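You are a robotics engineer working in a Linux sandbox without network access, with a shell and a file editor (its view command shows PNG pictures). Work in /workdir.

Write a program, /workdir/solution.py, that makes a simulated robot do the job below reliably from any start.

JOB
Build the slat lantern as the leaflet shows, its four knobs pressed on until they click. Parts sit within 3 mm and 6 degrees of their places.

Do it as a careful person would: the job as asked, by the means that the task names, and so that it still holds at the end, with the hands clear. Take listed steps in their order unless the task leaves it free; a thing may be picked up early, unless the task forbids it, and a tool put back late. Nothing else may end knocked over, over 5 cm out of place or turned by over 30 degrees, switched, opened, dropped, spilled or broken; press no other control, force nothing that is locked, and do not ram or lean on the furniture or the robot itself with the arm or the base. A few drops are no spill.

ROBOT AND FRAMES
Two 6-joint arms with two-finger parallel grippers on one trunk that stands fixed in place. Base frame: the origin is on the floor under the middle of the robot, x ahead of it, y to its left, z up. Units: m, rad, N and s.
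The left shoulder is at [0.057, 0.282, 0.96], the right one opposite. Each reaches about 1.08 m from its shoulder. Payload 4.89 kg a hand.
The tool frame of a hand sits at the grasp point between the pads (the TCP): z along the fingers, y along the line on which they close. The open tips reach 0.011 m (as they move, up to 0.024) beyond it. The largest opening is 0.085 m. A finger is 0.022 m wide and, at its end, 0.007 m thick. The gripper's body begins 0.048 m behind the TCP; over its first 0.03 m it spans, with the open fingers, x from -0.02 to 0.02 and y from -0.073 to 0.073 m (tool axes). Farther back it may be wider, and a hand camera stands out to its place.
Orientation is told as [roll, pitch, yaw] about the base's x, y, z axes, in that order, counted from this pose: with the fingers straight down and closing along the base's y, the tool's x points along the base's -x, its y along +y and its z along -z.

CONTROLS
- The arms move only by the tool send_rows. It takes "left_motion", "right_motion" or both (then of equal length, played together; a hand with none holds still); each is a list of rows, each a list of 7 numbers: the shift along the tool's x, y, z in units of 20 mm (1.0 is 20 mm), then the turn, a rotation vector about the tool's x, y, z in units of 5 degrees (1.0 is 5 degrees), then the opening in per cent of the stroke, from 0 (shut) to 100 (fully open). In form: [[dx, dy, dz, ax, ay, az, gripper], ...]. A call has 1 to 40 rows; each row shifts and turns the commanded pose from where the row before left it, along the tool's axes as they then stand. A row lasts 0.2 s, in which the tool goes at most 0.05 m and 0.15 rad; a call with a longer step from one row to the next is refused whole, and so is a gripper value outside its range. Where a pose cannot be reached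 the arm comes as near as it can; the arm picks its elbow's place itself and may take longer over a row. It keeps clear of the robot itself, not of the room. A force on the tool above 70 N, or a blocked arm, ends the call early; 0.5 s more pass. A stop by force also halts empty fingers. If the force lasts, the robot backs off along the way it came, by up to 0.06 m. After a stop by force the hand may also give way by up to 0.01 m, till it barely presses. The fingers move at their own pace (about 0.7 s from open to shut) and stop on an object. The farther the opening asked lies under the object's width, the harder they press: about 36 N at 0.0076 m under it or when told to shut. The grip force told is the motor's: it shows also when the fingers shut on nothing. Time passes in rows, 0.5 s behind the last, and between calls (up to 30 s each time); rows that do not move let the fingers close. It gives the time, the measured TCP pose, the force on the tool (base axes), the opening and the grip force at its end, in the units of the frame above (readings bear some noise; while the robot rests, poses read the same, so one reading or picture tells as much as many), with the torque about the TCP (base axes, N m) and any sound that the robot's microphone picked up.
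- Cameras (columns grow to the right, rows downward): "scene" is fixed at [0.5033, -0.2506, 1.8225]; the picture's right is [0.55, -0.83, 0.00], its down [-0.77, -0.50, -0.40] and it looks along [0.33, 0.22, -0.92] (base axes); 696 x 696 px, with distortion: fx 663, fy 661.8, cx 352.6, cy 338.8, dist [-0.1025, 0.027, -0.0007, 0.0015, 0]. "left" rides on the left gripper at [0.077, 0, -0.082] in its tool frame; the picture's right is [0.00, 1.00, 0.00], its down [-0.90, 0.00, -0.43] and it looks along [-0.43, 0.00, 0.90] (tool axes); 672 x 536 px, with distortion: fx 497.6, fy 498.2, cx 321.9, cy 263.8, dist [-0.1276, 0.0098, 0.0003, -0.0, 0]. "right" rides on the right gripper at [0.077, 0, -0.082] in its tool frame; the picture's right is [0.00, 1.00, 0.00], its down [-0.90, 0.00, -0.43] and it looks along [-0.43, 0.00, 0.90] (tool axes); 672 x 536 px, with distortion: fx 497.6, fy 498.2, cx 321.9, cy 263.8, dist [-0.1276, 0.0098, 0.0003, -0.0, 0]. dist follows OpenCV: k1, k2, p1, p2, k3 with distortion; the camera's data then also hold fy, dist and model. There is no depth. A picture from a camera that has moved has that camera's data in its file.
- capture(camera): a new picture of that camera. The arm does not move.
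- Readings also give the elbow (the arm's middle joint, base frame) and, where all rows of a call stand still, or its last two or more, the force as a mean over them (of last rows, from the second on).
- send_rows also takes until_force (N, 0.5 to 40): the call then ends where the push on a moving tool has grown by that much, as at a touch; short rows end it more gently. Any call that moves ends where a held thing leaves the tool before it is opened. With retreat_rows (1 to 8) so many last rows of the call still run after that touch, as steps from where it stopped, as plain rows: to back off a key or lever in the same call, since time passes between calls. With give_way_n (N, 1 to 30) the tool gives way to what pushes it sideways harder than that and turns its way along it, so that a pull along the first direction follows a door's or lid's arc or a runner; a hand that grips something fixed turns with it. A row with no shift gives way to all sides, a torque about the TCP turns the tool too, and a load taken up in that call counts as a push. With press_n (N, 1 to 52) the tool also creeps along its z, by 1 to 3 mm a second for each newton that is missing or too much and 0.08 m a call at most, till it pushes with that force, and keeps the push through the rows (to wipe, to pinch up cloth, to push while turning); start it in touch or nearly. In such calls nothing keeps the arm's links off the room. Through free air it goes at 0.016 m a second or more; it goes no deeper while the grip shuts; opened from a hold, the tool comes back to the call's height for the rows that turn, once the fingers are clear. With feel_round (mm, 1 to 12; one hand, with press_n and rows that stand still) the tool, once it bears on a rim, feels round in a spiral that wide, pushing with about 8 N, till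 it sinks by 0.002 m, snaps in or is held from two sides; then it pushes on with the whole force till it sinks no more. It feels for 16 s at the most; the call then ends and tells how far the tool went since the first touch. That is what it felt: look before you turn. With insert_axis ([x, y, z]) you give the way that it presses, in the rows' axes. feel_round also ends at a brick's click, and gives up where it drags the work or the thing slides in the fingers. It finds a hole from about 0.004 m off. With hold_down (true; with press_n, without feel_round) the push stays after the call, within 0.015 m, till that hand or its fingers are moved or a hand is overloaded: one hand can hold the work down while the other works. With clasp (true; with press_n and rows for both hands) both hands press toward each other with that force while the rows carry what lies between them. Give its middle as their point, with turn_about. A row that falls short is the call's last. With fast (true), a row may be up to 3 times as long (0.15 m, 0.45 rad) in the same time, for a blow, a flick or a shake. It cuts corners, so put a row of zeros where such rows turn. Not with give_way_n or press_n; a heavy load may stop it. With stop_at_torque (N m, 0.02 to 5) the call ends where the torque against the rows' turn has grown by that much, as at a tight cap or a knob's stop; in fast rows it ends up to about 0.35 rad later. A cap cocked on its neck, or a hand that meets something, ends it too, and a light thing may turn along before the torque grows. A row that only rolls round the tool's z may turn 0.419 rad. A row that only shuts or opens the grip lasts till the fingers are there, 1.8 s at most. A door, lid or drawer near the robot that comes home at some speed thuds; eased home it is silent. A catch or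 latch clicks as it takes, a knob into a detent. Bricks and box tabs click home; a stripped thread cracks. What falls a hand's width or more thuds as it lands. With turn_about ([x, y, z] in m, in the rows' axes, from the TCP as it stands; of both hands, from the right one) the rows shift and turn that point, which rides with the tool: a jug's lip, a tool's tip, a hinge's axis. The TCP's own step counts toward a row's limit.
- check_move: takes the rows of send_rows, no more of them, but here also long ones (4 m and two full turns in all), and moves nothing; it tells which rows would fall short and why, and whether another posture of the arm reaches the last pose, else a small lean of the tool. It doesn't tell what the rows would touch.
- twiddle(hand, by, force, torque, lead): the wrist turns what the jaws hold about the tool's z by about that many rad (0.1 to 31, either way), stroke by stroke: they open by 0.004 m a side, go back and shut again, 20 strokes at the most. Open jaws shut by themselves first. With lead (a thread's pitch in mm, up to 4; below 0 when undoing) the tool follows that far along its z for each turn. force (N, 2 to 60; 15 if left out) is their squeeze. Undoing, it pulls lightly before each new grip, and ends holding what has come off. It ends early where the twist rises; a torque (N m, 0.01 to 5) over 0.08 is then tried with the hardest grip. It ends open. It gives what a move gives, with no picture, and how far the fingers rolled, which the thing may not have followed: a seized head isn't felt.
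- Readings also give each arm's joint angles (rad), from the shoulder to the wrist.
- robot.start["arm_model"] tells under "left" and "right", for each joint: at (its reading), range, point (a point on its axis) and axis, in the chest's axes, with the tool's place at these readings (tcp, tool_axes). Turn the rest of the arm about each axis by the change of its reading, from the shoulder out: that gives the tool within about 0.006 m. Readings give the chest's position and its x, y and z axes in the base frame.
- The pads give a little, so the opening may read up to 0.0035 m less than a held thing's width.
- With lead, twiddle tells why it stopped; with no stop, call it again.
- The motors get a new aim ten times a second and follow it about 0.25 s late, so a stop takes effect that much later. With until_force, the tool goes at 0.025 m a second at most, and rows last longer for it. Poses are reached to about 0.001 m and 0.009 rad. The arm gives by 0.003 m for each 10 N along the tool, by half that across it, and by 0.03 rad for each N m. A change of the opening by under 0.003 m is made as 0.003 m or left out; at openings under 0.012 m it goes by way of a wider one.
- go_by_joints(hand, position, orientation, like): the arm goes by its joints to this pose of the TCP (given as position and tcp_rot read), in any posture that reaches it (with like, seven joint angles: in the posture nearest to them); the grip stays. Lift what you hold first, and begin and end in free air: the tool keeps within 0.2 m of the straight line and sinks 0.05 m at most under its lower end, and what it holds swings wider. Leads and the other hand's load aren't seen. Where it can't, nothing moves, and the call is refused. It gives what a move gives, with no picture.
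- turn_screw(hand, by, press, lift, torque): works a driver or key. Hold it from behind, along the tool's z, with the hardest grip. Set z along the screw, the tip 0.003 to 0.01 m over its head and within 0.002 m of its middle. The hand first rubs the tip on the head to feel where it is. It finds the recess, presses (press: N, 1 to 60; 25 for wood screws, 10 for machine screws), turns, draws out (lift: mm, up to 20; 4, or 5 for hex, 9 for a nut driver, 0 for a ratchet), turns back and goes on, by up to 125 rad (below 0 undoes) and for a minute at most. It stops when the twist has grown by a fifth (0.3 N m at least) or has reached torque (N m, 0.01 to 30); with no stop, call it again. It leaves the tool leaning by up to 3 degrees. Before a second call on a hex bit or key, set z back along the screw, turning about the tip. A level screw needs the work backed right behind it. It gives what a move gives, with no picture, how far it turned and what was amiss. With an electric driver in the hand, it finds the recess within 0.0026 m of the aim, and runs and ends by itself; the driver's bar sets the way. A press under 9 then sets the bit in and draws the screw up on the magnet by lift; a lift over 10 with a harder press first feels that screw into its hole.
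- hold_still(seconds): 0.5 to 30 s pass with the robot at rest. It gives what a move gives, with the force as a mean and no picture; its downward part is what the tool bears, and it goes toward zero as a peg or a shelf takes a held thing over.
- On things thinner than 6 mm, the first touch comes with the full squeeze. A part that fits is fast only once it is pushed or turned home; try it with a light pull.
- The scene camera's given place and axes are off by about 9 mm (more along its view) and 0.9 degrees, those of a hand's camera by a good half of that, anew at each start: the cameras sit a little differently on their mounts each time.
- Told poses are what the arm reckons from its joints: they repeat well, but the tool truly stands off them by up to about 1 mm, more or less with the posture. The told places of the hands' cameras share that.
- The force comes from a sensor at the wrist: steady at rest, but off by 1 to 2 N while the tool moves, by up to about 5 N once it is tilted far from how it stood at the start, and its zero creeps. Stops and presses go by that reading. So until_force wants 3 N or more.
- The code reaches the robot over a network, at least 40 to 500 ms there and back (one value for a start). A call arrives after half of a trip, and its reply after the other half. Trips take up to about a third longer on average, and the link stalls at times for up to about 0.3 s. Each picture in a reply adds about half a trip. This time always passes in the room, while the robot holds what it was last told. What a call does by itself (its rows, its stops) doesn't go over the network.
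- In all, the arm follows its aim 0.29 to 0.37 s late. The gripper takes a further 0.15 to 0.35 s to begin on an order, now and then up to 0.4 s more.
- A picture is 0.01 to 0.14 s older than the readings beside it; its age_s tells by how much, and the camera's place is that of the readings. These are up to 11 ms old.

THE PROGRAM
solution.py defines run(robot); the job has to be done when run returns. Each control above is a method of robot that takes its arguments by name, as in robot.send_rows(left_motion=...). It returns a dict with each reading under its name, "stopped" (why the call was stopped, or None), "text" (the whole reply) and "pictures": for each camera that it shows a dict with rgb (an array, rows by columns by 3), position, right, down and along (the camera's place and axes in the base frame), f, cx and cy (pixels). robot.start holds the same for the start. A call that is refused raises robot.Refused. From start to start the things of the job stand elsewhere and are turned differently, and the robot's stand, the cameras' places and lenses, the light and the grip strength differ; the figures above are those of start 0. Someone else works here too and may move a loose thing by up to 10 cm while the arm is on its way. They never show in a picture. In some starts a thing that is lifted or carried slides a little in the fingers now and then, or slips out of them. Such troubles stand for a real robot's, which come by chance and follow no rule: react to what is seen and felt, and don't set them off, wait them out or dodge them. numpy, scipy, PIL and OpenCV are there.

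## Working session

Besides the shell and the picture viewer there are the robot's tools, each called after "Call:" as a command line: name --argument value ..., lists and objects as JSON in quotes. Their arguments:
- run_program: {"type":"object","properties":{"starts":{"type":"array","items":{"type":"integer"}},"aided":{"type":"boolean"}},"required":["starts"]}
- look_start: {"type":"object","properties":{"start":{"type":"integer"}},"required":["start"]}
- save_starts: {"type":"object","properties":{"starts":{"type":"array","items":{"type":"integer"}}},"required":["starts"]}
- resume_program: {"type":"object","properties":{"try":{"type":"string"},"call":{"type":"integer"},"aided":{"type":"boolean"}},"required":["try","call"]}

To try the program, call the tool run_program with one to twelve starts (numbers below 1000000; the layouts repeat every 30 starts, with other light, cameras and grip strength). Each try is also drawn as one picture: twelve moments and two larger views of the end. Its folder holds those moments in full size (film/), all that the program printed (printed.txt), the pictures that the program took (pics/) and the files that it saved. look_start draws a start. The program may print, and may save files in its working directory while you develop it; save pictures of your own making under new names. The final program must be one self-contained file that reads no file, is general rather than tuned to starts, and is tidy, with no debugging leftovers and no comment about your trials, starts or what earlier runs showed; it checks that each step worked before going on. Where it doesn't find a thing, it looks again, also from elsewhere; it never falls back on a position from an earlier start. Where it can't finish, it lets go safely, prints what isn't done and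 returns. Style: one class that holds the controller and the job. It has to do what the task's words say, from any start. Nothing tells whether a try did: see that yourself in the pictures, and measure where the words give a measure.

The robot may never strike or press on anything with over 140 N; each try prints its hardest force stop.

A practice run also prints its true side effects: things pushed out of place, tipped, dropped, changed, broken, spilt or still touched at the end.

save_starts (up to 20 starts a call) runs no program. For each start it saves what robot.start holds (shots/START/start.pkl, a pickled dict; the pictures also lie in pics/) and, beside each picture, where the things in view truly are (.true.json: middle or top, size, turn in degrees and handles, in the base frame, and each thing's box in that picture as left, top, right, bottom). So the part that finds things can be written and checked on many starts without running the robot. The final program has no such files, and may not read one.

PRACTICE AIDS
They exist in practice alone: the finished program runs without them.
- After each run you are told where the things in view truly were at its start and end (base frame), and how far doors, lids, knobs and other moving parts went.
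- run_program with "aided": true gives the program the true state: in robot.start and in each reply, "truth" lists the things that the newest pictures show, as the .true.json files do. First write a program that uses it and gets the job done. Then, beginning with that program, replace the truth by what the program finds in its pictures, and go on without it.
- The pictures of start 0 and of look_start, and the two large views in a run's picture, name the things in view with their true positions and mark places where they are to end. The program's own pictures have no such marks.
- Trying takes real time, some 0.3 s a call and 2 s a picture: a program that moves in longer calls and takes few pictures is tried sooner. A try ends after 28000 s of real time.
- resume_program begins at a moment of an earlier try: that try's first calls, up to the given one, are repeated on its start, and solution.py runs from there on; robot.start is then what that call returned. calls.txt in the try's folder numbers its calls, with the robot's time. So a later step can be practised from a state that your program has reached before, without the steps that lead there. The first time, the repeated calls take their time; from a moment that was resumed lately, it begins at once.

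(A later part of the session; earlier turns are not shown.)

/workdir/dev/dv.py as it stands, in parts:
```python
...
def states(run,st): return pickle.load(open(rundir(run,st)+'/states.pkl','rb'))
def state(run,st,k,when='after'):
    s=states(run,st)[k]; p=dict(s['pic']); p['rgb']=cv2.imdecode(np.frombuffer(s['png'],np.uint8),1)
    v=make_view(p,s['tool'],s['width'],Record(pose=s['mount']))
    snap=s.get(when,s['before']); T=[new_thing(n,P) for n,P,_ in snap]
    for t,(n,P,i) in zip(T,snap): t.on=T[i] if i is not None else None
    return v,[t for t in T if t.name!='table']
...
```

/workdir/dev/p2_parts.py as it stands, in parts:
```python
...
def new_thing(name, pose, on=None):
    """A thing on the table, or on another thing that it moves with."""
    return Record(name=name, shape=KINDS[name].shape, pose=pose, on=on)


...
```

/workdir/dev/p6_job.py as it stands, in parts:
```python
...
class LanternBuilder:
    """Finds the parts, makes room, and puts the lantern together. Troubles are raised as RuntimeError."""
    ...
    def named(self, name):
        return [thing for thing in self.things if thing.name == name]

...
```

```bash
cd /workdir/dev; sed -n 400,840p p6_job.py
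```

```text
        """Brings the open fingers round a thing. Tells whether it was where it was thought to be."""
        arm.opening = grip.opening
        expected = thing.pose
        self.travel(arm, within_reach(arm, [thing.pose @ start @ grip.pose @ shift(z=-BACK_OFF)])[0])
        for stage, distance in enumerate((25 * MM, 0, 0)):
            views = [self.look(arm)]
            if not self.refresh(thing, views) or thing.on and not self.refine(thing, views):
                self.glide(arm, raised(arm.tool, BACK_OFF if stage else 0))
                self.seek(arm, thing)
                return False
            if norm(spot(thing.pose) - spot(expected)) > (4 * MM if stage else 12 * MM):
                self.glide(arm, arm.tool @ shift(z=-BACK_OFF if stage else 0))
                return False
            expected = thing.pose
            goal = thing.pose @ start @ grip.pose @ shift(z=-distance)
            if stage == 0:
                self.glide(arm, goal @ shift(z=-0.02))
            if self.glide(arm, goal, 0.005, force=TOUCH + 2 if stage < 2 else None):
                self.back_off(arm)
                raise RuntimeError(f"the fingers met something on the way to the {thing.name}")
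        return True

    def shut_on(self, arm, part, grip):
        self.set_opening(arm, 0)
        if abs(arm.width - grip.width) > 4 * MM:
            self.set_opening(arm, grip.opening)
            self.back_off(arm)
            raise RuntimeError(f"the fingers missed the {part.name}")

    def take(self, way, part):
        """Lifts a part. Tells whether it was in its place. If it slides in the fingers, it is put down again."""
        arm = way.arm
        if not self.reach_for(arm, part, way.grip, way.start):
            return False
        self.shut_on(arm, part, way.grip)
        lift, pose = self.depth_of(part) + HOVER, part.pose
        arm.load, arm.pinch, arm.grip, part.on = part, way.grip, inv(pose @ way.start) @ arm.tool, None
        self.glide(arm, raised(arm.tool, lift), 0.006)
        seen = self.fit_load(arm, [focused(self.look(arm), part)], SMALL_SLIPS, 0.47)
        if seen and norm(spot(arm.grip) - spot(way.grip.pose)) < 5 * MM and angle_between(arm.grip, way.grip.pose) < 5 * DEG:
            return True
        self.glide(arm, raised(arm.tool, -lift), 0.003, TOUCH)
        self.let_go(arm, pose, None)
        self.slipped = True
        raise RuntimeError(f"the {part.name} has slid in the fingers")

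    def let_go(self, arm, pose, support):
        part, arm.load = arm.load, None
        part.pose, part.on = pose, support
        self.set_opening(arm, arm.pinch.opening)
        self.back_off(arm)

    def check_seat(self, place, view):
        """Fits what a seat is in. Tells whether that is still there."""
        seen = not place.on or self.refresh(place.on, [view])
        for guide in place.guides if seen else ():
            self.refine(guide, [view])
        return seen

    def put(self, way):
        """Carries the held part to its seat, feels its way in, and lets go."""
        arm, place, part = way.arm, way.seat, way.arm.load
        entry, mouth = self.entry(part, place), place.depth + 3 * MM

        def tool_at(height, offset=(0, 0)):
            return shift(*offset, height) @ place.pose() @ way.way @ arm.grip

        self.travel(arm, tool_at(entry))
        for offset in SEARCH:
            view = self.look(arm)
            self.check_load(arm, view)
            if not self.check_seat(place, view):
                self.seek(arm, place.on)
                self.travel(arm, tool_at(entry))
                continue
            self.steer(arm, tool_at(entry, offset), spot(inv(arm.grip)))
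            if not self.glide(arm, tool_at(mouth, offset), 0.004, TOUCH):
                self.check_seat(place, self.look(arm))
                self.steer(arm, tool_at(mouth, offset), spot(inv(arm.grip)))
                if self.lower(arm, place):
                    break
            self.glide(arm, raised(arm.tool, tool_at(entry)[2, 3] - arm.tool[2, 3]), 0.004)
        else:
            raise RuntimeError(f"the {part.name} won't go into {place.title}")
        self.let_go(arm, place.pose() @ way.way, place.on)

    def lower(self, arm, place):
        """Lowers the held part from just over its seat's mouth, as far as the hand has room. Tells whether it went in."""
        def height():
            return arm.load.pose[2, 3] - place.pose()[2, 3]

        def meets(level, step):
            return height() - level > MM and self.glide(arm, raised(arm.tool, level - height()), step, TOUCH)

        end = -3 * MM
        if place.fall:
            ends = np.arange(place.fall, end, -2 * MM)
            free = clearance(arm, [raised(arm.tool, e - height()) for e in ends], hand_balls(arm, arm.pinch.opening), self.obstacles(arm.load)) > 3.5 * MM
            end = ends[max(0, free.cumprod().sum() - 1)]
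        if not meets(max(place.depth - 5 * MM, end), 0.002):
            if meets(max(end, 4 * MM), 0.005):
                meets(max(end, 4 * MM), 0.004)
            meets(end, 0.002)
        return height() < max(end, 0) + np.clip(0.35 * place.depth, 2.2 * MM, 8 * MM)

    def carry(self, part, seats):
        """One go at bringing a part to one of these seats; if it goes wrong, the part is put back. Tells whether it got there."""
        way = self.plan(part, seats)
        if way is None:
            self.bring_nearer(part)
            return False
        back = Record(arm=way.arm, seat=self.seat_under(part), way=way.start)
        self.slipped = False
        try:
            if not self.take(way, part):
                return False
            self.put(way)
        except RuntimeError as trouble:
            if way.arm.load:
                self.put(back)
            if not self.slipped:
                raise
            print(trouble)
        else:
            if self.sits(way.arm, part):
                return True
        return self.locate(way.arm, part, [back, way]) is way

    def seat_under(self, part):
        """The place where a part stands, as a seat."""
        support = part.on or Record(pose=UPRIGHT)
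        place = inv(support.pose) @ part.pose
        return seat("its old place", lambda: support.pose @ place, self.depth_of(part), part.on)

    def sits(self, arm, part):
        """Looks, from up to three sides, whether a part stands where it was put."""
        group = self.group_of(part)
        top = max(apply(thing.pose, thing.shape.balls[:, :3])[:, 2].max() for thing in group)
        share = 0.3 if part.on is self.base and part.name != "knob" else 0.8
        point = np.r_[(1 - share) * spot(group[0].pose)[:2] + share * spot(part.pose)[:2], top - 0.02]
        views = []
        for aside in (0, 60, -60):
            views.append(self.peer(arm, point, 0.1, aside * DEG))
            seen, trial = self.refresh(part, views), Record(**vars(part))
            if part.on:
                seen = self.refit(trial, views, self.without(part), (1.5, 1.5, 2, 1, 1, 2))
            if seen and norm((spot(trial.pose) - spot(part.pose)) * (1, 1, 0.6)) < 2.5 * MM:
                for thing in group:
                    if thing is part or family(thing) == "post":
                        self.refine(thing, views)
                return True
        return False

    def put_right(self, part):
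        """Takes a fallen or hemmed-in part one step on: upright, a slat onto its end, to lie more handily, or toward more room."""
        quarters = [turn(Z, k * 90 * DEG) for k in range(4 if family(part) == "post" else 1)]
        stands = [self.rack_places(part, quarters) if family(part) in ("post", "slat") else self.spare_places(part)]
        if family(part) == "slat":
            stands.append(self.rack_places(part, [ON_END]))
        seats = next((seats for seats in stands if self.plan(part, seats)), None)
        pose, limit = part.pose, np.inf
        for yaw in range(0, 360, 45) if not seats and fallen(part) and family(part) in LYING else ():
            rest = turn(Z, yaw * DEG) @ LYING[family(part)]
            for place in self.spare_places(part, rest=rest)[:2]:
                choice = [seat(place.title, (place.pose() @ quarter).copy, 0) for quarter in quarters]
                first, part.pose = self.plan(part, choice), place.pose()
                second, part.pose = first and self.plan(part, stands[-1]), pose
                if second and first.cost + second.cost < limit:
                    seats, limit = choice, first.cost + second.cost
        if not seats:
            self.nudge(part)
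        elif self.carry(part, seats) and family(part) == "post" and part.on:
            self.read_grooves(self.right, [part])

    def touch_for(self, part, point):
        """The easiest way to bring the shut fingertips to a point at a part: an arm and a tool pose, or None."""
        poses = np.array([shift(*point) @ turn(Z, yaw * DEG) for yaw in range(0, 360, 15)])
        ways = [(way[0] + grip.cost, arm, poses[way[1]] @ grip.pose) for grip in GRIPS["fingertips"] for arm in self.arms
                if (way := easiest(arm, grip, poses, HOVER, *self.surroundings(part, None)))]
        return min(ways, key=lambda way: way[0])[1:] if ways else None

    def nudge(self, part):
        """Pushes a part that can't be gripped toward more room, or else draws it there under the fingertips."""
        solids = solids_of(self.without(part))
        for move in nudges(part, solids, self.table):
            arm, tool = self.touch_for(part, move.point) or (None, None)
            if arm:
                tools = np.array([shift(*share * move.stroke) @ tool for share in np.linspace(0, 1, 12)])
                if np.isfinite(strain(arm, tools)).all() and clearance(arm, tools, hand_balls(arm, 0), solids).min() > 1.5 * MM:
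                    break
        else:
            raise RuntimeError(f"the {part.name} can't be taken up")
        arm.opening = 0
        self.travel(arm, raised(tool, 0.035))
        touched = self.glide(arm, raised(tool, -8 * MM if move.drawn else 0), 0.003, TOUCH)
        if touched and move.drawn:
            shares = np.linspace(-0.4, 1, 20).clip(0, 1)
            self.send(arm, [shift(*share * move.stroke) @ arm.tool for share in shares], press_n=1.5 * TOUCH)
        elif not touched:
            self.glide(arm, tools[-1], 0.004, force=2 * TOUCH)
        self.glide(arm, raised(arm.tool, BACK_OFF))
        self.review(part)
        self.locate(arm, part)

    def bring(self, part, seats):
        """Brings a part to one of the seats that seats() gives."""
        self.persist(lambda: self.put_right(part) if fallen(part) else self.carry(part, seats()), f"the {part.name} could not be placed")

    # ------------------------------------------------------------ making room

    def set_aside(self, part, keep_off=()):
        if not self.plan(part, self.spare_places(part, keep_off)):
            raise RuntimeError(f"the {part.name} is out of reach")
        self.bring(part, lambda: self.spare_places(part, keep_off))

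    def bring_nearer(self, part):
        """Makes a part easier to get at: draws its rack nearer, or puts it down at a better place."""
        if not part.on:
            return self.put_right(part)
        rack = part.on
        offset = self.rack_offset(rack) if rack.name in STOCK else np.zeros(3)
        if norm(offset) < 0.012:
            raise RuntimeError(f"the {part.name} is out of reach")
        self.drawn[rack.name] = self.drawn[rack.name] + offset
        self.slide(rack, offset)

    def rack_offset(self, rack):
        """The slide that brings all in a rack within reach of the arm on its side."""
        arm = self.left if rack.name == "slat rack" else self.right
        tools = np.array([raised(thing.pose @ GRIPS[family(thing)][0].pose, 0.03) for thing in self.group_of(rack)[1:]])
        return self.best_offset(rack, lambda offset: posture(arm, shift(*offset) @ tools).stretch.max() - 0.01)

    def best_offset(self, root, stretch, keep_off=()):
        """The shortest free slide of a base or rack that keeps stretch(offset) easy."""
        group = self.group_of(root)
        solids = solids_of([thing for thing in self.without(*group) if thing.name not in ROUND] + list(keep_off))
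        balls = carried_balls(root.pose, root.shape)
        rim = apply(inv(self.table.pose), balls[:, :3])[:, 0] - balls[:, 3]
        offsets = np.array(list(itertools.product(np.arange(-0.25, 0.001, 0.01), np.arange(-0.12, 0.121, 0.01), [0])))
        offsets = offsets[offsets[:, 0] + rim.min() > min(rim.min(), 0.005) - 1e-4]
        costs = np.array([norm(offset) + 10 * max(0, stretch(offset) - 0.775) for offset in offsets])
        least = min(gap(solids, balls[:, :3], balls[:, 3]) - MM, 8 * MM)
        best, limit = np.zeros(3), np.inf
        for cost, offset in sorted(zip(costs, offsets), key=lambda entry: entry[0]):
            if cost >= limit:
                break
            gaps = [gap(solids, balls[:, :3] + share * offset, balls[:, 3]) for share in (1, 0.75, 0.5, 0.25)]
            cost += 2 * (ROOMY - gaps[0])
            if min(gaps) > least and cost < limit:
                best, limit = offset, cost
        return best

    def slide(self, root, offset, keep_off=()):
        """Slides the base or a rack over the table, after clearing its way."""
        goal = spot(root.pose) + offset
        if norm(offset) < 0.012:
            return
        swept = trail(root, offset)
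        for thing in self.without():
            balls = carried_balls(thing.pose, thing.shape)
            if thing.name in ROUND and not thing.on and gap(solids_of(swept), balls[:, :3], balls[:, 3]) < 12 * MM:
                self.set_aside(thing, [*swept, *keep_off])
        self.persist(lambda: self.shove(root, goal), f"the {root.name} won't slide")

    def shove(self, root, goal):
        """One go at sliding the base by its recess, or a rack by a grip. Tells whether it is at the goal."""
        handle, way = self.handle_for(root, (goal - spot(root.pose)) * (1, 1, 0))
        arm = way.arm
        if not self.reach_for(arm, handle, way.grip, way.start):
            return False
        offset = (goal - spot(root.pose)) * (1, 1, 0)
        play = unit(offset) * (16 if root is self.base else 1) * MM
        try:
            if root is self.base:
                self.glide(arm, raised(arm.tool, -4 * MM), 0.001, TOUCH)
                self.glide(arm, raised(arm.tool, 0.5 * MM))
            else:
                self.shut_on(arm, handle, way.grip)
            before = spot(arm.tool)
            self.glide(arm, shift(*offset + play) @ arm.tool, 0.005, force=25)
            self.shift_group(self.group_of(root), shift(*(spot(arm.tool) - before - play) * (1, 1, 0)) @ root.pose)
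            self.glide(arm, shift(*-play / 2) @ arm.tool, 0.005)
        finally:
            self.set_opening(arm, way.grip.opening)
            self.back_off(arm)
        if not self.refresh(root, [self.peer(arm, spot(handle.pose), 0.2)]):
            self.seek(arm, root)
        return norm((goal - spot(root.pose))[:2]) < 0.015

    def handle_for(self, root, offset):
        """What to hold for a slide, and how."""
        group = self.group_of(root)
        best, limit = None, np.inf
        for handle in group[1:] if root.name == "slat rack" else group:
            floor = solids_of([self.table])
            solids = solids_of(self.without(handle, root))
            poses = same_poses(handle, handle.pose)
            for grip, arm in itertools.product(GRIPS[family(handle)], self.arms):
                ends = shift(*offset * 1.1) @ poses @ grip.pose
                fits = np.isfinite(strain(arm, ends))
                fits[fits] = clearance(arm, ends[fits], hand_balls(arm, grip.opening), self.obstacles(*group)) > 8 * MM if fits.any() else []
                start = fits.any() and easiest(arm, grip, poses[fits], 0, floor, solids, limit - grip.cost)
                if start:
                    limit = grip.cost + start[0]
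                    best = handle, Record(arm=arm, grip=grip, start=inv(handle.pose) @ poses[fits][start[1]])
        if best is None:
            raise RuntimeError(f"the {root.name} is out of reach")
        return best

    def make_room(self):
        """Slides the base to where both arms reach over it, and fetches the knobs that the lantern would hide."""
        corners = np.array([self.base.pose @ shift(*corner * MM, 0.18) @ DOWN for corner in SOCKETS])
        sides = np.array([self.base.pose @ turn(Z, k * 90 * DEG) @ shift(55 * MM, 0, 0.22) @ DOWN for k in range(4)])
        rack, = self.named("slat rack")
        lane = trail(rack, self.rack_offset(rack))
        offset = self.best_offset(self.base, lambda offset: max(posture(self.right, shift(*offset) @ corners).stretch.max(),
                                                                posture(self.left, shift(*offset) @ sides).stretch.max()), lane)
        lantern = Record(name="lantern", shape=shape([box((-75, 75), (-75, 75), (0, 210))], ball=0.04), pose=shift(*offset) @ self.base.pose, on=None)
        self.slide(self.base, offset, [lantern, *lane])
        lantern.pose = self.base.pose
        for knob in self.named("knob"):
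            present, self.things = self.things, [lantern, *[thing for thing in self.things if not thing.on]]
            later = self.plan(knob, self.spare_places(knob))
            self.things = present
            if not (later and later.cost < 2.5) and self.plan(knob, self.spare_places(knob)):
                self.set_aside(knob, [lantern, *lane])

    # ------------------------------------------------------------ the steps of the leaflet

    def post_seats(self, quarter=0):
        """The sockets: back left, back right, front left, front right. The door is on the base's -x side."""
        def socket(title, x, y, yaw):
            place = turn(Z, quarter * 90 * DEG) @ shift(x * MM, y * MM, BASE_TOP) @ turn(Z, yaw * DEG)
            return seat(f"the {title} socket", lambda: self.base.pose @ place, TENON, self.base)

        return [socket("back left", 55, 55, 180), socket("back right", 55, -55, 90),
                socket("front left", -55, 55, 0), socket("front right", -55, -55, 0)]

    def choose_door(self):
        """Chooses the door's side and each post's socket so that all are easy to reach; gives the posts by socket."""
        pairs = [sorted(self.named(name), key=lambda post: post.pose[0, 3]) for name in ("corner post", "door post")]
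        choices = []
        for quarter in range(4):
            seats = self.post_seats(quarter)
            total, order = 0.2 * -np.cos(heading(self.base.pose) + quarter * 90 * DEG), []
            for pair, sockets in zip(pairs, (seats[:2], seats[2:])):
                costs = np.array([[getattr(self.plan(post, [socket]), "cost", 10) for post in pair] for socket in sockets])
                crossed = np.trace(costs[::-1]) < np.trace(costs)
                total += min(np.trace(costs), np.trace(costs[::-1]))
                order += pair[::-1] if crossed else pair
            choices.append((total, quarter, order))
        _, quarter, posts = min(choices)
        self.base.pose = self.base.pose @ turn(Z, quarter * 90 * DEG)
        return posts

    def slat_seat(self, title, posts, layer):
        def pose():
            mouths = []
            for post, other in (posts, posts[::-1]):
                toward = np.round(unit(apply(inv(post.pose), spot(other.pose))))
                mouths.append(apply(post.pose, toward * 9 * MM + POST_TOP * Z))
            middle, along = np.mean(mouths, 0), mouths[1] - mouths[0]
            return shift(*middle[:2], self.base.pose[2, 3] + BASE_TOP + layer * SLAT_HEIGHT) @ turn(Z, np.arctan2(along[1], along[0]))

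        return seat(f"the {title} grooves", pose, POST_TOP - layer * SLAT_HEIGHT, self.base, posts, fall=0.024 if layer == 0 else 0)

    def install(self, part, place):
        self.bring(part, lambda: [place])
        self.left_to_do.remove(part.name)
        print(f"{part.name}: in {place.title}")

    def put_back(self, rack):
        """Slides a rack back by as much as it was drawn."""
        offset, self.drawn[rack.name] = self.drawn[rack.name], np.zeros(3)
        self.slide(rack, -offset)

    def press(self, knob, place):
        """Presses a knob with the shut fingers, harder and harder. Tells whether it has clicked."""
        arm, tool = self.touch_for(knob, spot(knob.pose) + KNOB_HEIGHT * Z) or (None, None)
        if not arm:
            raise RuntimeError("the knob is out of reach")
        touch = inv(knob.pose) @ tool
        arm.opening = 0
        self.travel(arm, raised(knob.pose @ touch, 0.03))
        views = [self.look(arm)]
        if not self.refresh(knob, views):
            self.seek(arm, self.base)
            return False
        self.refit(knob, views, self.without(knob), (1, 1, 4, 0.5, 0.5, 0))
        self.steer(arm, raised(knob.pose @ touch, 0.014), np.zeros(3))
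        if self.glide(arm, raised(arm.tool, -0.024), 0.002, TOUCH):
            for force in (12, 22, 32, 42, 52):
                if not self.clicked:
                    self.send(arm, [arm.tool] * 6, press_n=force)
        self.back_off(arm)
        if not (self.clicked or self.sits(arm, knob) or self.locate(arm, knob, [Record(seat=place, way=UPRIGHT)])):
            self.bring(knob, lambda: [place])
        return self.clicked

    def build(self):
        self.survey()
        self.make_room()
        base, dish, candle, frame, post_rack, slat_rack = (self.named(name)[0] for name in ("base", "dish", "candle", "frame", *STOCK))
        self.install(dish, seat("the recess", lambda: raised(base.pose, BASE_TOP - RECESS_DEPTH), RECESS_DEPTH, base))
        self.install(candle, seat("the dish", lambda: moved_to(base.pose, spot(dish.pose) + DISH_FLOOR * Z), 16 * MM, base, [dish]))
        posts = self.choose_door()
        for post, socket in sorted(zip(posts, self.post_seats()), key=lambda pair: (pair[0].name, pair[0].pose[0, 3])):
            self.install(post, socket)
        self.put_back(post_rack)
        for layer, paint in enumerate(LAYERS):
            slats = sorted(self.named(f"{paint} slat"), key=lambda slat: -slat.pose[0, 3])
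            for slat, title, (a, b) in zip(slats, ("left", "back", "right"), ((2, 0), (0, 1), (3, 1))):
                if len(self.group_of(slat_rack)) == 2:
                    self.put_back(slat_rack)
                self.install(slat, self.slat_seat(title, (posts[a], posts[b]), layer))
        self.install(frame, seat("its place over the pins", lambda: base.pose @ shift(z=BASE_TOP + POST_TOP) @ turn(Z, 90 * DEG), PIN, base))
        for knob, hole in zip(self.named("knob"), SOCKETS):
            place = seat("its place on a pin", lambda: frame.pose @ shift(*hole * MM, FRAME_TOP), PIN - FRAME_TOP, base, [frame])
            self.clicked = False
            self.install(knob, place)
            self.persist(lambda: self.press(knob, place), "the knob doesn't click")
            self.left_to_do.remove("knob's click")

    def clear(self, arm):
        """Sets down what a hand still holds, and takes the arm back."""
        if arm.load:
            self.glide(arm, raised(arm.tool, TABLE_TOP - arm.tool[2, 3]), 0.005, TOUCH)
            self.let_go(arm, arm.load.pose, None)
        self.travel(arm, arm.rest)

    def work(self):
        for step in (self.build, lambda: self.clear(self.left), lambda: self.clear(self.right)):
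            try:
                step()
            except Exception as trouble:
                print(f"Stopped: {trouble}")
        print("Not done: " + ", ".join(self.left_to_do) if self.left_to_do else "The lantern is built.")


def run(robot):
    LanternBuilder(robot).work()
```

```bash
cd /workdir/dev; cat t47.py; cat t51.py; cat dv.py; cat hook.py; cat scen2.py; cat ed.py; cat tr.sh
```

```text
from dv import *
V=[state(18,79,k,'before') for k in (120,121,122)]; T=V[-1][1]; V=[v for v,_ in V]
part=min([t for t in T if t.name=='yellow slat' and t.on is None],key=lambda t:t.pose[2,3]); known=[t for t in T if t is not part]
c=spot(part.pose)[:2]; t=time.time(); part.pose=find_anyhow(part,V,known,(c-.18,c+.18),[]); print(np.round(part.pose[2],3),time.time()-t)
class R: 
    start={f'{h}_{k}':v for h in('left','right') for k,v in(('position',[.54,.36 if h=='left' else -.36,1.12]),('tcp_rot',[0,0,0]),('grip_width',.085))}
B=LanternBuilder(R); B.things=T; B.base=B.named('base')[0]; B.table=new_thing('table',states(18,79)[120]['before'][-1][1])
B.carry=lambda part,seats:print('carry',(w:=B.plan(part,seats)).seat.title,w.cost,w.grip.width,w.grip.cost,lean(part.pose@w.start@w.grip.pose)/DEG)
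B.nudge=lambda part:print('nudge')
B.put_right(part)
for g in grips_for(part):
    if g.width>.03:
        print(np.round(spot(g.pose)*1e3),[ (r:=easiest(a,g,same_poses(part,part.pose),.022,*B.surroundings(part,None))) and round(r[0],2) for a in B.arms])
from dv import *
# full pictures: t51.py run st:k ...
run=int(sys.argv[1]); ims=[]
for a in sys.argv[2:]:
    st,k=map(int,a.split(':')); v,T=state(run,st,k); im=draw(v,T,1,.85); cv2.putText(im,f'{st}#{k}',(5,25),0,.8,(255,0,255),2); ims.append(im)
mosaic(ims,3,'../tmp/a.png',.75)
import sys,os,glob,pickle,json,time
for f in sorted(glob.glob('/workdir/dev/p[0-9]_*.py')): exec(compile(open(f).read(),f,'exec'))
from util import mosaic,loadpic,onz
np.set_printoptions(precision=2,suppress=True,linewidth=200)
def draw(view,things,s=2,gam=1,others=None):
    im=cv2.resize((255*(view.rgb[:,:,::-1]/255.)**gam).astype(np.uint8),None,fx=s,fy=s,interpolation=cv2.INTER_CUBIC)
    for t in things:
        e=seen_edges(view,t,things if others is None else others)
        if not len(e.points): continue
        match_edges(e,1.5)
        for q,m,tr in zip(e.pixels,e.offset,e.trust):
            cv2.circle(im,tuple(int(v) for v in np.round(((q+.5)*s-.5)*8)),8,(0,255,0) if abs(m)<1 and tr>0.1 else (0,0,255),-1,cv2.LINE_AA,3)
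    return im
def ps(T): return '%s yaw %.1f lean %.1f'%(np.round(spot(T)*1e3,1),heading(T)/DEG,lean(T)/DEG)
def toolpose(r,h):
    T=shift(*r[h+'_position']); T[:3,:3]=Rotation.from_euler('xyz',r[h+'_tcp_rot']).as_matrix()@np.diag([-1.,1,-1]); return T
def truth(st):
    out={}
    for f in glob.glob(f'/workdir/shots/{st%30}/pics/*.true.json'):
        for t in json.load(open(f))['things']:
            n={'lantern base':'base','candle dish':'dish','pillar candle':'candle'}.get(t['name'],t['name'])
            z=.766 if 'post' in n else .746 if 'slat' in n else .74
            out[n,tuple(t['centre'])]=new_thing(n,shift(*t['centre'][:2],z)@turn(Z,t['yaw']*DEG))
    return list(out.values())
def survey(path):
    log=pickle.load(open(path,'rb')); V=[]
    for h in('left','right'):
        m=Record(); vs=[make_view(p,toolpose(r,h),r[h+'_grip_width'],m) for hh,tag,r,p in log if hh==h and tag=='survey']
        m.support=calibrate(vs); V+=vs
    return V
COL={'walnut':(40,60,110),'beech':(120,180,220),'white':(255,255,255),'brass':(0,170,220),'wax':(200,240,250),'red':(40,40,220),'yellow':(0,220,240),'teal':(170,150,0),'paper':(230,230,230),None:(90,90,90)}
def topmap(things,title='',S=330):
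    im=np.full((int(.68*S),int(1.3*S),3),150,np.uint8)
    px=lambda p:np.c_[(0.65-p[:,1])*S,(1.24-p[:,0])*S].round().astype(np.int32)
    for t in things:
        if t.name=='table': cv2.polylines(im,[px(apply(t.pose,np.array([[0,-.7,0],[0,.7,0]])))],0,(0,0,0)); continue
        for P,h,r,c in zip(t.shape.solids.pose,t.shape.solids.half,t.shape.solids.round,t.shape.paints):
            C=np.array(list(itertools.product((-1,1),repeat=3)))*h if not r else np.array([(np.cos(a),np.sin(a),z) for a in np.arange(12)*np.pi/6 for z in(-1,1)])*h
            cv2.fillConvexPoly(im,cv2.convexHull(px(apply(t.pose@P,C))),COL[c])
    for s in(1,-1):
        for r,c in((.88,(255,0,0)),(.915,(0,130,0))): cv2.circle(im,tuple(px(np.array([[.06,.42*s,0]]))[0].tolist()),int(r*S),c,1)
    cv2.putText(im,title,(4,16),0,.55,(0,0,0),2); cv2.rectangle(im,(0,0),im.shape[1::-1],(0,0,0))
    return im
import re
def rundir(run,st): return glob.glob(f'/workdir/runs/{run:03d}_start{st}')[0]
@functools.lru_cache(2)
def states(run,st): return pickle.load(open(rundir(run,st)+'/states.pkl','rb'))
def state(run,st,k,when='after'):
    s=states(run,st)[k]; p=dict(s['pic']); p['rgb']=cv2.imdecode(np.frombuffer(s['png'],np.uint8),1)
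    v=make_view(p,s['tool'],s['width'],Record(pose=s['mount']))
    snap=s.get(when,s['before']); T=[new_thing(n,P) for n,P,_ in snap]
    for t,(n,P,i) in zip(T,snap): t.on=T[i] if i is not None else None
    return v,[t for t in T if t.name!='table']
def show(items,n=2,s=1,box=None,out='../tmp/a.png',gam=.8):
    ims=[]
    for run,st,k in items:
        v,T=state(run,st,k); im=draw(v,T,2,gam)
        if box: im=im[box[1]*2:box[3]*2,box[0]*2:box[2]*2].copy()
        cv2.putText(im,f'{st}#{k}',(5,30),0,1,(255,0,255),2); ims.append(im)
    mosaic(ims,n,out,s/2)
def held_of(v,T): return min([t for t in T if t.on is None and family(t) in GRIPS and t.name!='base'],key=lambda t:norm(apply(t.pose,t.shape.balls[:,:3])-spot(v.tool)).min())


# ================================================================ DEV HOOK
import pickle, time, traceback, sys
class _Spy:
    def __init__(s, robot):
        s.r = robot; s.start = robot.start; s.Refused = robot.Refused; s.n = 0; s.t = 0; s.f = open("trace.txt", "w"); s.npic = 0; s.b = None; s.states = []; s.moves = []
    def note(s, *a):
        print(*a, file=s.f, flush=True)
    def __getattr__(s, name):
        fn = getattr(s.r, name)
        def call(**kw):
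            s.n += 1
            stack = "/".join(f.name for f in traceback.extract_stack()[:-1] if f.name not in ("run", "work", "build", "send", "<module>", "persist", "<lambda>", "<listcomp>", "g") and "solution" in f.filename)
            try:
                rep = fn(**kw)
            except Exception as e:
                s.note(s.n, name, stack, "EXC", repr(e)[:300]); raise
            if name == "capture":
                s.npic += 1
                b = s.b; arm = b.left if kw["camera"] == "left" else b.right if kw["camera"] == "right" else b.left
                p = rep["pictures"][kw["camera"]]
                s.states.append(dict(n=s.n, stack=stack, cam=kw["camera"], tool=arm.tool.copy(), width=arm.width, mount=arm.mount.pose.copy(),
                                     pic={k: v for k, v in p.items() if k != "rgb"}, png=cv2.imencode(".png", p["rgb"])[1].tobytes(), before=s.snap()))
                s.note(s.n, "LOOK#%d" % (len(s.states) - 1), kw["camera"], stack)
            else:
                h = "left" if "left_motion" in kw or kw.get("hand") == "left" else "right"
                rows = kw.get(h + "_motion", [])
                s.t = rep["t"]
                s.moves.append((s.n, stack, h, getattr(s.b, h).tool.copy(), kw, {k: v for k, v in rep.items() if k != "pictures"}))
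                extra = {k: v for k, v in kw.items() if "motion" not in k}
                s.note(s.n, "t%.0f" % rep["t"], h[0].upper(), stack, "rows", len(rows), extra or "", "p", np.round(np.array(rep[h + "_position"]) * 1e3, 1).tolist(),
                       "F", np.round(rep[h + "_contact_force"], 1).tolist(), "w %.1f" % (rep[h + "_grip_width"] * 1e3), ("TOUCH" if "as much as was asked" in rep["stopped"] else rep["stopped"]) if rep["stopped"] else "",
                       {k: v for k, v in rep.items() if not k.startswith(("left_", "right_", "chest")) and k not in ("t", "text", "pictures", "stopped", "truth") and "allow" not in k} or "")
                if "press_n" in kw or rep["stopped"] and "until_force" not in kw: s.note("    TEXT", repr(rep["text"][:400]), repr(rep["text"][-300:]))
            return rep
        return call
    def snap(s):
        b = s.b
        return [(t.name, t.pose.copy(), next((i for i, o in enumerate(b.things) if o is t.on), None)) for t in b.things] + ([("table", b.table.pose, None)] if b.table else [])
def run(robot):
    global fit, print
    spy = _Spy(robot)
    b = spy.b = LanternBuilder(spy)
    fit0 = fit
    import builtins
    def print(*a, **k):
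        if k: return builtins.print(*a, **k)
        spy.note("PRINT", *a)
        if ": in " not in str(a[0]): builtins.print("t%.0f" % spy.t, *a)
    def wrap(name, show):
        f = getattr(b, name)
        def g(*a, **k):
            th = next((x for x in a if hasattr(x, "shape") and hasattr(x, "name")), None) or getattr(a[0], "load", None)
            p0 = th.pose.copy(); _LAST.clear()
            try:
                return f(*a, **k)
            finally:
                d = twist_of(inv(shift(*spot(p0))) @ th.pose @ inv(p0) @ shift(*spot(p0)))
                spy.note("    ", name, th.name, "d", np.round(d[:3] * 1e3, 2).tolist(), np.round(d[3:] / DEG, 2).tolist(), "sup", " ".join(_LAST))
                if spy.states: spy.states[-1]["after"] = spy.snap()
        setattr(b, name, g)
    _LAST = []
    fa0 = find_anyhow
    def fa(part, *a):
        p = fa0(part, *a); spy.note("     FOUND", part.name, None if p is None else (np.round(spot(p) * 1e3, 1).tolist(), "z", np.round(p[:3, 2], 2).tolist(), "x", np.round(p[:3, 0], 2).tolist()), max(_LAST[-60:] or [""])); return p
    globals()["find_anyhow"] = fa
    take0 = b.take
    def take(way, part):
        t = part.pose @ way.start @ way.grip.pose; e = way.seat.pose() @ way.way @ way.grip.pose
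        spy.note("     TAKE", part.name, way.arm.name, "w%.0f" % (way.grip.width * 1e3), "tilt %.0f->%.0f" % (lean(t) / DEG, lean(e) / DEG), way.seat.title, "cost %.1f" % way.cost); return take0(way, part)
    b.take = take
    def fit(*a, **k):
        out = fit0(*a, **k); _LAST.append("%.2f/%d" % (out[0].support, out[0].seen)); return out
    wrap("refit", 1); wrap("fit_load", 1)
    if "scenario" in globals(): scenario(b, spy)
    build0 = b.build
    def build():
        try: build0()
        except Exception:
            spy.note(traceback.format_exc()[-600:]); print("CRASH", [f.name for f in traceback.extract_tb(sys.exc_info()[2])][-6:])
            for c in ("left", "right"): spy.capture(camera=c)
            raise
    b.build = build
    try:
        b.work()
    except Exception:
        try:
            for c in ("left", "right"): spy.capture(camera=c)
            robot.capture(camera="scene")
        except Exception as e: spy.note(repr(e))
        spy.note(traceback.format_exc()[-400:]); print("CRASH", [f.name for f in traceback.extract_tb(sys.exc_info()[2])][-6:], repr(sys.exc_info()[1]))
    finally:
        if spy.states: spy.states[-1]["after"] = spy.snap()
        pickle.dump(spy.states, open("states.pkl", "wb")); pickle.dump(spy.moves, open("moves.pkl", "wb"))
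        builtins.print("end t%.0f calls %d pics %d cpu %.0f" % (spy.t, spy.n, spy.npic, time.process_time()))


ODDS = dict(dish=.4, candle=.4, frame=.35, slat=.16, post=.2, knob=.28)
def scenario(b, spy):
    rng = np.random.default_rng(int(abs(b.left.tool[0, 3]) * 1e5) + int(spy.start["pictures"]["scene"]["rgb"].sum()) % 1000)
    send0 = b.send; done = []
    def send(arm, tools, **options):
        stack = [f.name for f in traceback.extract_stack()]
        part = arm.load
        if part and stack[-3:-1] == ["put", "travel"] and len(tools) > 6 and rng.random() < ODDS.get(family(part), 0) * (.3 if any(p is part for p in done) else 1):
            done.append(part)
            k = int(rng.integers(1, min(len(tools), 34) - 1)); poses = [arm.tool, *tools, *[tools[-1]] * 5][:k + 6]
            rows = [[*map(float, twist_of(inv(p) @ q) / ROW_UNITS), float(100 * (arm.width + .007) / STROKE) if k <= i < k + 3 else 0.] for i, (p, q) in enumerate(zip(poses, poses[1:]))]
            print("DROP", part.name, "row %d/%d" % (k, len(tools)), np.round(spot(tools[k]) * 1e3).tolist())
            b.read(spy.send_rows(**{arm.name + "_motion": rows}))
            b.read(spy.send_rows(**{arm.name + "_motion": [[0.] * 7]}))
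            send0(arm, [arm.tool])
            print("  still held"); return b.travel(arm, tools[-1])
        return send0(arm, tools, **options)
    b.send = send
def sub(f,a,b):
    s=open(f).read(); assert s.count(a)==1,(f,a,s.count(a)); open(f,'w').write(s.replace(a,b))
def between(f,a,b,new):
    s=open(f).read(); assert s.count(a)==1,(f,a,s.count(a)); i=s.index(a); j=s.index(b,i+1); open(f,'w').write(s[:i]+new+s[j:])
J='/workdir/dev/p6_job.py'
#!/bin/bash
# tr.sh run start [from [to]]  : compact trace
f=$(printf "/workdir/runs/%03d_start%d/trace.txt" $1 $2)
awk -v a=${3:-0} -v b=${4:-99999} '{ if ($1+0>0) n=$1+0; if (n>=a && n<=b) print }' $f | sed -e 's/{"[a-z]* joints allow[^}]*}//' -e 's/stopped in row.*as much as.*/TOUCH/' -e "s/{'until_force': \([0-9.]*\)}/uf\1/" -e 's/install\/bring\/carry\///' -e 's/, /,/g' -e 's/  */ /g' -e 's/\/glide//' -e 's/\/look//' -e 's/ rows / r/' | cut -c1-${W:-170}
```

```bash
cd /workdir; for s in 84 86 88 89 91 93 95; do echo == $s; grep -v ": in " runs/019_start$s/printed.txt | cut -c1-150 | uniq -c | tail -32; done
```

```text
== 84
      1 t71 DROP dish row 5/25 [964.0, -266.0, 966.0]
      1 t81 the dish has slipped out of the fingers
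      1 t81 looking for the dish
      1 t133 the dish is not to be found
      1 t133 the dish can't be taken up
      1 t155 looking for the dish
      1 t184 the dish is not to be found
      1 t201 looking for the dish
      1 t230 the dish is not to be found
      1 t247 looking for the dish
      1 t276 CRASH ['install', 'bring', 'persist', 'review', 'seek', 'locate']
      1 t276 Stopped: the dish is not to be found
      1 t280 Not done: dish, candle, corner post, door post, corner post, door post, red slat, yellow slat, teal slat, red slat, yellow slat, teal slat, red s
      1 end t280 calls 156 pics 62 cpu 29
== 86
      1 t116 looking for the base
      1 t170 DROP dish row 22/24 [710.0, 11.0, 808.0]
      1 t183 the dish has slipped out of the fingers
      1 t183 looking for the dish
      1 t519 DROP yellow slat row 7/20 [901.0, 253.0, 992.0]
      1 t528 the yellow slat has slipped out of the fingers
      1 t528 looking for the yellow slat
      1 t545 looking for the yellow slat
      1 t776 DROP teal slat row 14/18 [655.0, 22.0, 980.0]
      1 t787 the teal slat has slipped out of the fingers
      1 t787 looking for the teal slat
      1 t892 DROP frame row 18/24 [715.0, 25.0, 1011.0]
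      1 t903 the frame has slipped out of the fingers
      1 t903 looking for the frame
      1 t1036 DROP knob row 14/22 [765.0, 21.0, 1007.0]
      1 t1046 the knob has slipped out of the fingers
      1 t1046 looking for the knob
      2 t1093 the knob can't be taken up
      1 t1120 the knob can't be taken up
      1 t1139 CRASH ['install', 'bring', 'persist', '<lambda>', 'put_right', 'nudge']
      1 t1139 Stopped: the knob can't be taken up
      1 t1144 Not done: knob, knob's click, knob, knob's click
      1 end t1144 calls 731 pics 206 cpu 85
== 88
      1 t229 DROP corner post row 12/25 [785.0, -113.0, 1076.0]
      1 t241 the corner post has slipped out of the fingers
      1 t241 looking for the corner post
      1 t684 DROP yellow slat row 1/26 [882.0, 115.0, 859.0]
      1 t693 the yellow slat has slipped out of the fingers
      1 t693 looking for the yellow slat
      1 t740 looking for the yellow slat
      1 t827 looking for the slat rack
      1 t845 looking for the slat rack
      1 t862 looking for the slat rack
      1 t879 looking for the slat rack
      1 t897 looking for the slat rack
      1 t914 looking for the slat rack
      1 t932 looking for the slat rack
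      1 t949 looking for the slat rack
      1 t966 looking for the slat rack
      1 t984 looking for the slat rack
      1 t997 DROP yellow slat row 8/11 [864.0, 108.0, 866.0]
      1 t1009 the yellow slat has slipped out of the fingers
      1 t1009 looking for the yellow slat
      1 t1558 looking for the knob
      1 t1734 DROP knob row 3/20 [713.0, -391.0, 901.0]
      1 t1744 the knob has slipped out of the fingers
      1 t1744 looking for the knob
      1 t1932 The lantern is built.
      1 end t1932 calls 1009 pics 278 cpu 110
== 89
      1 t195 looking for the candle
      1 t376 DROP red slat row 13/27 [797.0, 123.0, 991.0]
      1 t386 the red slat has slipped out of the fingers
      1 t386 looking for the red slat
      1 t427 looking for the red slat
      1 t476 looking for the red slat
      1 t525 looking for the red slat
      1 t573 looking for the red slat
      1 t623 looking for the red slat
      1 t837 DROP red slat row 2/17 [801.0, 191.0, 903.0]
      1 t845 the red slat has slipped out of the fingers
      1 t845 looking for the red slat
      1 t1012 DROP yellow slat row 9/17 [791.0, 93.0, 992.0]
      1 t1020 the yellow slat has slipped out of the fingers
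      1 t1020 looking for the yellow slat
      1 t1068 looking for the yellow slat
      1 t1122 looking for the yellow slat
      1 t1174 looking for the yellow slat
      1 t1226 looking for the yellow slat
      1 t1278 looking for the yellow slat
      1 t1331 looking for the yellow slat
      1 t1383 looking for the yellow slat
      1 t1434 looking for the yellow slat
      1 t1485 looking for the yellow slat
      1 t1536 looking for the yellow slat
      1 t1587 looking for the yellow slat
      1 t1638 looking for the yellow slat
      1 t1690 looking for the yellow slat
      1 t1704 CRASH ['build', 'build', 'install', 'bring', 'persist']
      1 t1704 Stopped: the yellow slat could not be placed
      1 t1713 Not done: teal slat, yellow slat, teal slat, yellow slat, teal slat, frame, knob, knob's click, knob, knob's click, knob, knob's click, knob, kn
      1 end t1713 calls 873 pics 271 cpu 190
== 91
      1 t104 the dish has slipped out of the fingers
      1 t104 looking for the dish
      1 t133 DROP dish row 6/27 [695.0, -397.0, 978.0]
      1 t145 the dish has slipped out of the fingers
      1 t145 looking for the dish
      1 t227 DROP candle row 15/24 [715.0, 21.0, 1032.0]
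      1 t240 the candle has slipped out of the fingers
      1 t240 looking for the candle
      1 t290 the candle is not to be found
      1 t302 looking for the candle
      1 t337 the candle is not to be found
      1 t362 looking for the candle
      1 t400 the candle is not to be found
      1 t426 looking for the candle
      1 t463 CRASH ['install', 'bring', 'persist', 'review', 'seek', 'locate']
      1 t463 Stopped: the candle is not to be found
      1 t474 Not done: candle, corner post, door post, corner post, door post, red slat, yellow slat, teal slat, red slat, yellow slat, teal slat, red slat, y
      1 end t474 calls 216 pics 77 cpu 51
== 93
      1 t123 DROP dish row 3/27 [991.0, -341.0, 901.0]
      1 t132 the dish has slipped out of the fingers
      1 t132 looking for the dish
      1 t236 DROP corner post row 10/18 [767.0, -90.0, 931.0]
      1 t246 the corner post has slipped out of the fingers
      1 t246 looking for the corner post
      1 t299 looking for the corner post
      1 t888 DROP teal slat row 8/17 [833.0, 120.0, 992.0]
      1 t897 the teal slat has slipped out of the fingers
      1 t897 looking for the teal slat
      1 t1150 DROP teal slat row 19/27 [834.0, 136.0, 856.0]
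      1 t1160 the teal slat has slipped out of the fingers
      1 t1164 looking for the teal slat
      1 t1214 looking for the teal slat
      1 t1264 looking for the teal slat
      1 t1312 looking for the teal slat
      1 t1361 looking for the teal slat
      1 t1411 looking for the teal slat
      1 t1461 looking for the teal slat
      1 t1510 looking for the teal slat
      1 t1560 looking for the teal slat
      1 t1612 looking for the teal slat
      1 t1662 looking for the teal slat
      1 t1712 looking for the teal slat
      1 t1726 CRASH ['build', 'build', 'install', 'bring', 'persist']
      1 t1726 Stopped: the teal slat could not be placed
      1 t1736 Not done: teal slat, teal slat, teal slat, frame, knob, knob's click, knob, knob's click, knob, knob's click, knob, knob's click
      1 end t1736 calls 955 pics 261 cpu 175
== 95
      1 t168 DROP candle row 23/26 [714.0, -42.0, 861.0]
      1 t181 the candle has slipped out of the fingers
      1 t181 looking for the candle
      1 t330 DROP door post row 23/27 [645.0, -5.0, 920.0]
      1 t340   still held
      1 t432 DROP red slat row 8/17 [800.0, 85.0, 990.0]
      1 t441 the red slat has slipped out of the fingers
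      1 t441 looking for the red slat
      1 t769 DROP teal slat row 7/17 [755.0, 124.0, 991.0]
      1 t778 the teal slat has slipped out of the fingers
      1 t778 looking for the teal slat
      1 t1173 DROP knob row 7/20 [722.0, -181.0, 980.0]
      1 t1182 the knob has slipped out of the fingers
      1 t1182 looking for the knob
      1 t1225 the knob is not to be found
      1 t1236 looking for the knob
      1 t1269 the knob is not to be found
      1 t1290 looking for the knob
      1 t1328 the knob is not to be found
      1 t1348 looking for the knob
      1 t1385 CRASH ['install', 'bring', 'persist', 'review', 'seek', 'locate']
      1 t1385 Stopped: the knob is not to be found
      1 t1393 Not done: knob, knob's click, knob, knob's click
      1 end t1393 calls 827 pics 228 cpu 111
```

```bash
cd /workdir/dev; cat >> dv.py <<'EOF'
class _R:
    start={f'{h}_{k}':v for h in('left','right') for k,v in(('position',[.54,.36 if h=='left' else -.36,1.12]),('tcp_rot',[0,0,0]),('grip_width',.085))}
def builder(run,st,k,when='before'):
    v,T=state(run,st,k,when); B=LanternBuilder(_R); B.things=T; B.base=B.named('base')[0]; B.table=new_thing('table',states(run,st)[k]['before'][-1][1]); return B
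EOF
for s in 93 89; do grep -n "FOUND\|PRINT\|TAKE" ../runs/019_start$s/trace.txt | grep -v ": in " | tail -48 | grep -v "looking" | cut -c1-140; echo; done
```

```text
250:     TAKE corner post right w24 tilt 0->0 a spare place cost 4.8
289:     TAKE corner post right w24 tilt 60->30 its rack cost 1.0
336:     TAKE corner post right w24 tilt 0->0 the back left socket cost 0.2
378:     TAKE corner post right w24 tilt 0->0 the back right socket cost 0.1
417:     TAKE door post right w24 tilt 0->0 the front right socket cost 0.3
464:     TAKE door post right w24 tilt 10->10 the front left socket cost 0.3
508:     TAKE red slat left w6 tilt 0->0 the left grooves cost 1.1
561:     TAKE red slat left w6 tilt 0->0 the back grooves cost 0.8
613:     TAKE red slat right w6 tilt 0->0 the right grooves cost 0.8
666:     TAKE yellow slat left w6 tilt 10->10 the left grooves cost 0.9
720:     TAKE yellow slat left w6 tilt 0->0 the back grooves cost 0.8
773:     TAKE yellow slat left w6 tilt 0->0 the right grooves cost 0.9
826:     TAKE teal slat left w6 tilt 0->0 the left grooves cost 0.4
845:PRINT DROP teal slat row 8/17 [833.0, 120.0, 992.0]
851:PRINT the teal slat has slipped out of the fingers
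859:     FOUND teal slat ([820.1, 68.2, 787.3], 'z', [-0.23, 0.97, -0.0], 'x', [-0.02, -0.0, -1.0]) 0.88/232
860:     TAKE teal slat left w6 tilt 60->30 its rack cost 1.1
1077:PRINT DROP teal slat row 19/27 [834.0, 136.0, 856.0]
1083:PRINT the teal slat has slipped out of the fingers
1084:     TAKE teal slat left w6 tilt 60->30 its rack cost 1.1
1096:     FOUND teal slat ([827.0, 102.8, 741.8], 'z', [-0.25, -0.97, -0.0], 'x', [0.97, -0.25, -0.0]) 0.92/370
1127:     FOUND teal slat ([861.4, 94.3, 741.8], 'z', [-0.25, -0.97, -0.0], 'x', [0.97, -0.25, 0.0]) 0.88/493
1157:     FOUND teal slat ([872.4, 91.1, 742.2], 'z', [-0.25, -0.97, -0.0], 'x', [0.97, -0.25, 0.0]) 0.93/522
1187:     FOUND teal slat ([903.1, 84.0, 743.0], 'z', [-0.25, -0.97, 0.01], 'x', [-0.97, 0.25, -0.0]) 0.97/523
1218:     FOUND teal slat ([881.2, 50.2, 743.2], 'z', [0.25, 0.97, 0.01], 'x', [-0.97, 0.25, 0.0]) 0.88/522
1249:     FOUND teal slat ([886.8, 35.1, 742.8], 'z', [0.24, 0.97, -0.0], 'x', [-0.97, 0.24, -0.0]) 0.98/524
1280:     FOUND teal slat ([893.7, 58.7, 742.8], 'z', [-0.25, -0.97, 0.0], 'x', [0.97, -0.25, 0.0]) 0.99/523
1311:     FOUND teal slat ([897.4, 17.5, 742.7], 'z', [0.24, 0.97, -0.0], 'x', [-0.97, 0.24, -0.0]) 0.95/522
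1342:     FOUND teal slat ([894.5, 57.6, 742.8], 'z', [-0.25, -0.97, 0.0], 'x', [0.97, -0.25, -0.0]) 0.90/390
1373:     FOUND teal slat ([908.4, 54.4, 742.7], 'z', [-0.24, -0.97, 0.0], 'x', [0.97, -0.24, 0.0]) 0.90/522
1404:     FOUND teal slat ([922.9, 50.8, 742.7], 'z', [-0.24, -0.97, 0.0], 'x', [0.97, -0.24, 0.0]) 0.94/522
1435:     FOUND teal slat ([937.9, 46.3, 742.8], 'z', [-0.25, -0.97, 0.0], 'x', [0.97, -0.25, 0.0]) 0.92/522
1447:PRINT CRASH ['build', 'build', 'install', 'bring', 'persist']
1450:PRINT Stopped: the teal slat could not be placed
1453:PRINT Not done: teal slat, teal slat, teal slat, frame, knob, knob's click, knob, knob's click, knob, knob's click, knob, knob's click

536:     FOUND red slat ([943.9, 54.0, 742.8], 'z', [-0.43, -0.9, 0.0], 'x', [0.9, -0.43, 0.0]) 0.96/523
537:     TAKE red slat left w39 tilt 15->15 a spare place cost 0.5
572:     TAKE red slat left w39 tilt 15->15 a spare place cost 0.4
600:     TAKE red slat left w39 tilt 40->50 its rack cost 1.0
639:     TAKE red slat left w6 tilt 60->30 its rack cost 1.7
676:     TAKE red slat left w6 tilt 0->0 the left grooves cost 0.9
720:     TAKE red slat left w6 tilt 0->0 the back grooves cost 0.8
739:PRINT DROP red slat row 2/17 [801.0, 191.0, 903.0]
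745:PRINT the red slat has slipped out of the fingers
753:     FOUND red slat ([802.8, 177.8, 749.8], 'z', [-0.02, 0.12, 0.99], 'x', [0.16, -0.98, 0.12]) 0.90/41
754:     TAKE red slat left w6 tilt 7->0 the back grooves cost 0.9
803:     TAKE red slat right w6 tilt 0->0 the right grooves cost 0.8
856:     TAKE yellow slat left w6 tilt 10->10 the left grooves cost 0.7
908:     TAKE yellow slat left w6 tilt 0->0 the back grooves cost 0.8
927:PRINT DROP yellow slat row 9/17 [791.0, 93.0, 992.0]
933:PRINT the yellow slat has slipped out of the fingers
941:     FOUND yellow slat ([745.6, 125.5, 762.4], 'z', [-0.32, -0.8, 0.5], 'x', [-0.71, 0.55, 0.43]) 0.94/41
972:     FOUND yellow slat ([748.9, 124.2, 761.9], 'z', [-0.35, -0.81, 0.46], 'x', [0.71, -0.55, -0.43]) 0.90/134
1003:     FOUND yellow slat ([751.5, 124.5, 763.8], 'z', [-0.28, -0.92, 0.27], 'x', [0.8, -0.38, -0.46]) 0.93/134
1034:     FOUND yellow slat ([753.8, 123.4, 762.8], 'z', [-0.3, -0.92, 0.24], 'x', [0.81, -0.38, -0.45]) 0.99/134
1065:     FOUND yellow slat ([754.8, 123.2, 762.4], 'z', [-0.3, -0.93, 0.23], 'x', [0.81, -0.37, -0.45]) 0.98/134
1096:     FOUND yellow slat ([757.6, 122.4, 762.4], 'z', [-0.32, -0.93, 0.2], 'x', [0.81, -0.38, -0.44]) 0.92/134
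1127:     FOUND yellow slat ([759.0, 121.5, 762.2], 'z', [-0.32, -0.93, 0.19], 'x', [-0.82, 0.38, 0.43]) 0.94/134
1158:     FOUND yellow slat ([760.4, 121.2, 762.0], 'z', [-0.32, -0.93, 0.18], 'x', [-0.83, 0.37, 0.43]) 0.93/134
1189:     FOUND yellow slat ([761.0, 121.1, 762.4], 'z', [-0.32, -0.93, 0.18], 'x', [0.83, -0.36, -0.43]) 0.96/134
1220:     FOUND yellow slat ([765.5, 118.4, 756.2], 'z', [-0.25, -0.92, 0.29], 'x', [0.89, -0.34, -0.3]) 0.94/134
1251:     FOUND yellow slat ([771.0, 113.6, 753.2], 'z', [-0.24, -0.9, 0.35], 'x', [-0.91, 0.34, 0.25]) 0.94/134
1282:     FOUND yellow slat ([773.6, 111.6, 752.5], 'z', [-0.26, -0.89, 0.37], 'x', [-0.9, 0.36, 0.23]) 0.92/134
1313:     FOUND yellow slat ([776.5, 109.7, 752.9], 'z', [-0.29, -0.88, 0.38], 'x', [0.89, -0.39, -0.23]) 1.00/134
1344:     FOUND yellow slat ([779.8, 107.6, 751.4], 'z', [-0.32, -0.87, 0.38], 'x', [-0.88, 0.42, 0.21]) 0.96/134
1356:PRINT CRASH ['build', 'build', 'install', 'bring', 'persist']
1359:PRINT Stopped: the yellow slat could not be placed
1362:PRINT Not done: teal slat, yellow slat, teal slat, yellow slat, teal slat, frame, knob, knob's click, knob, knob's click, knob, knob's 
```

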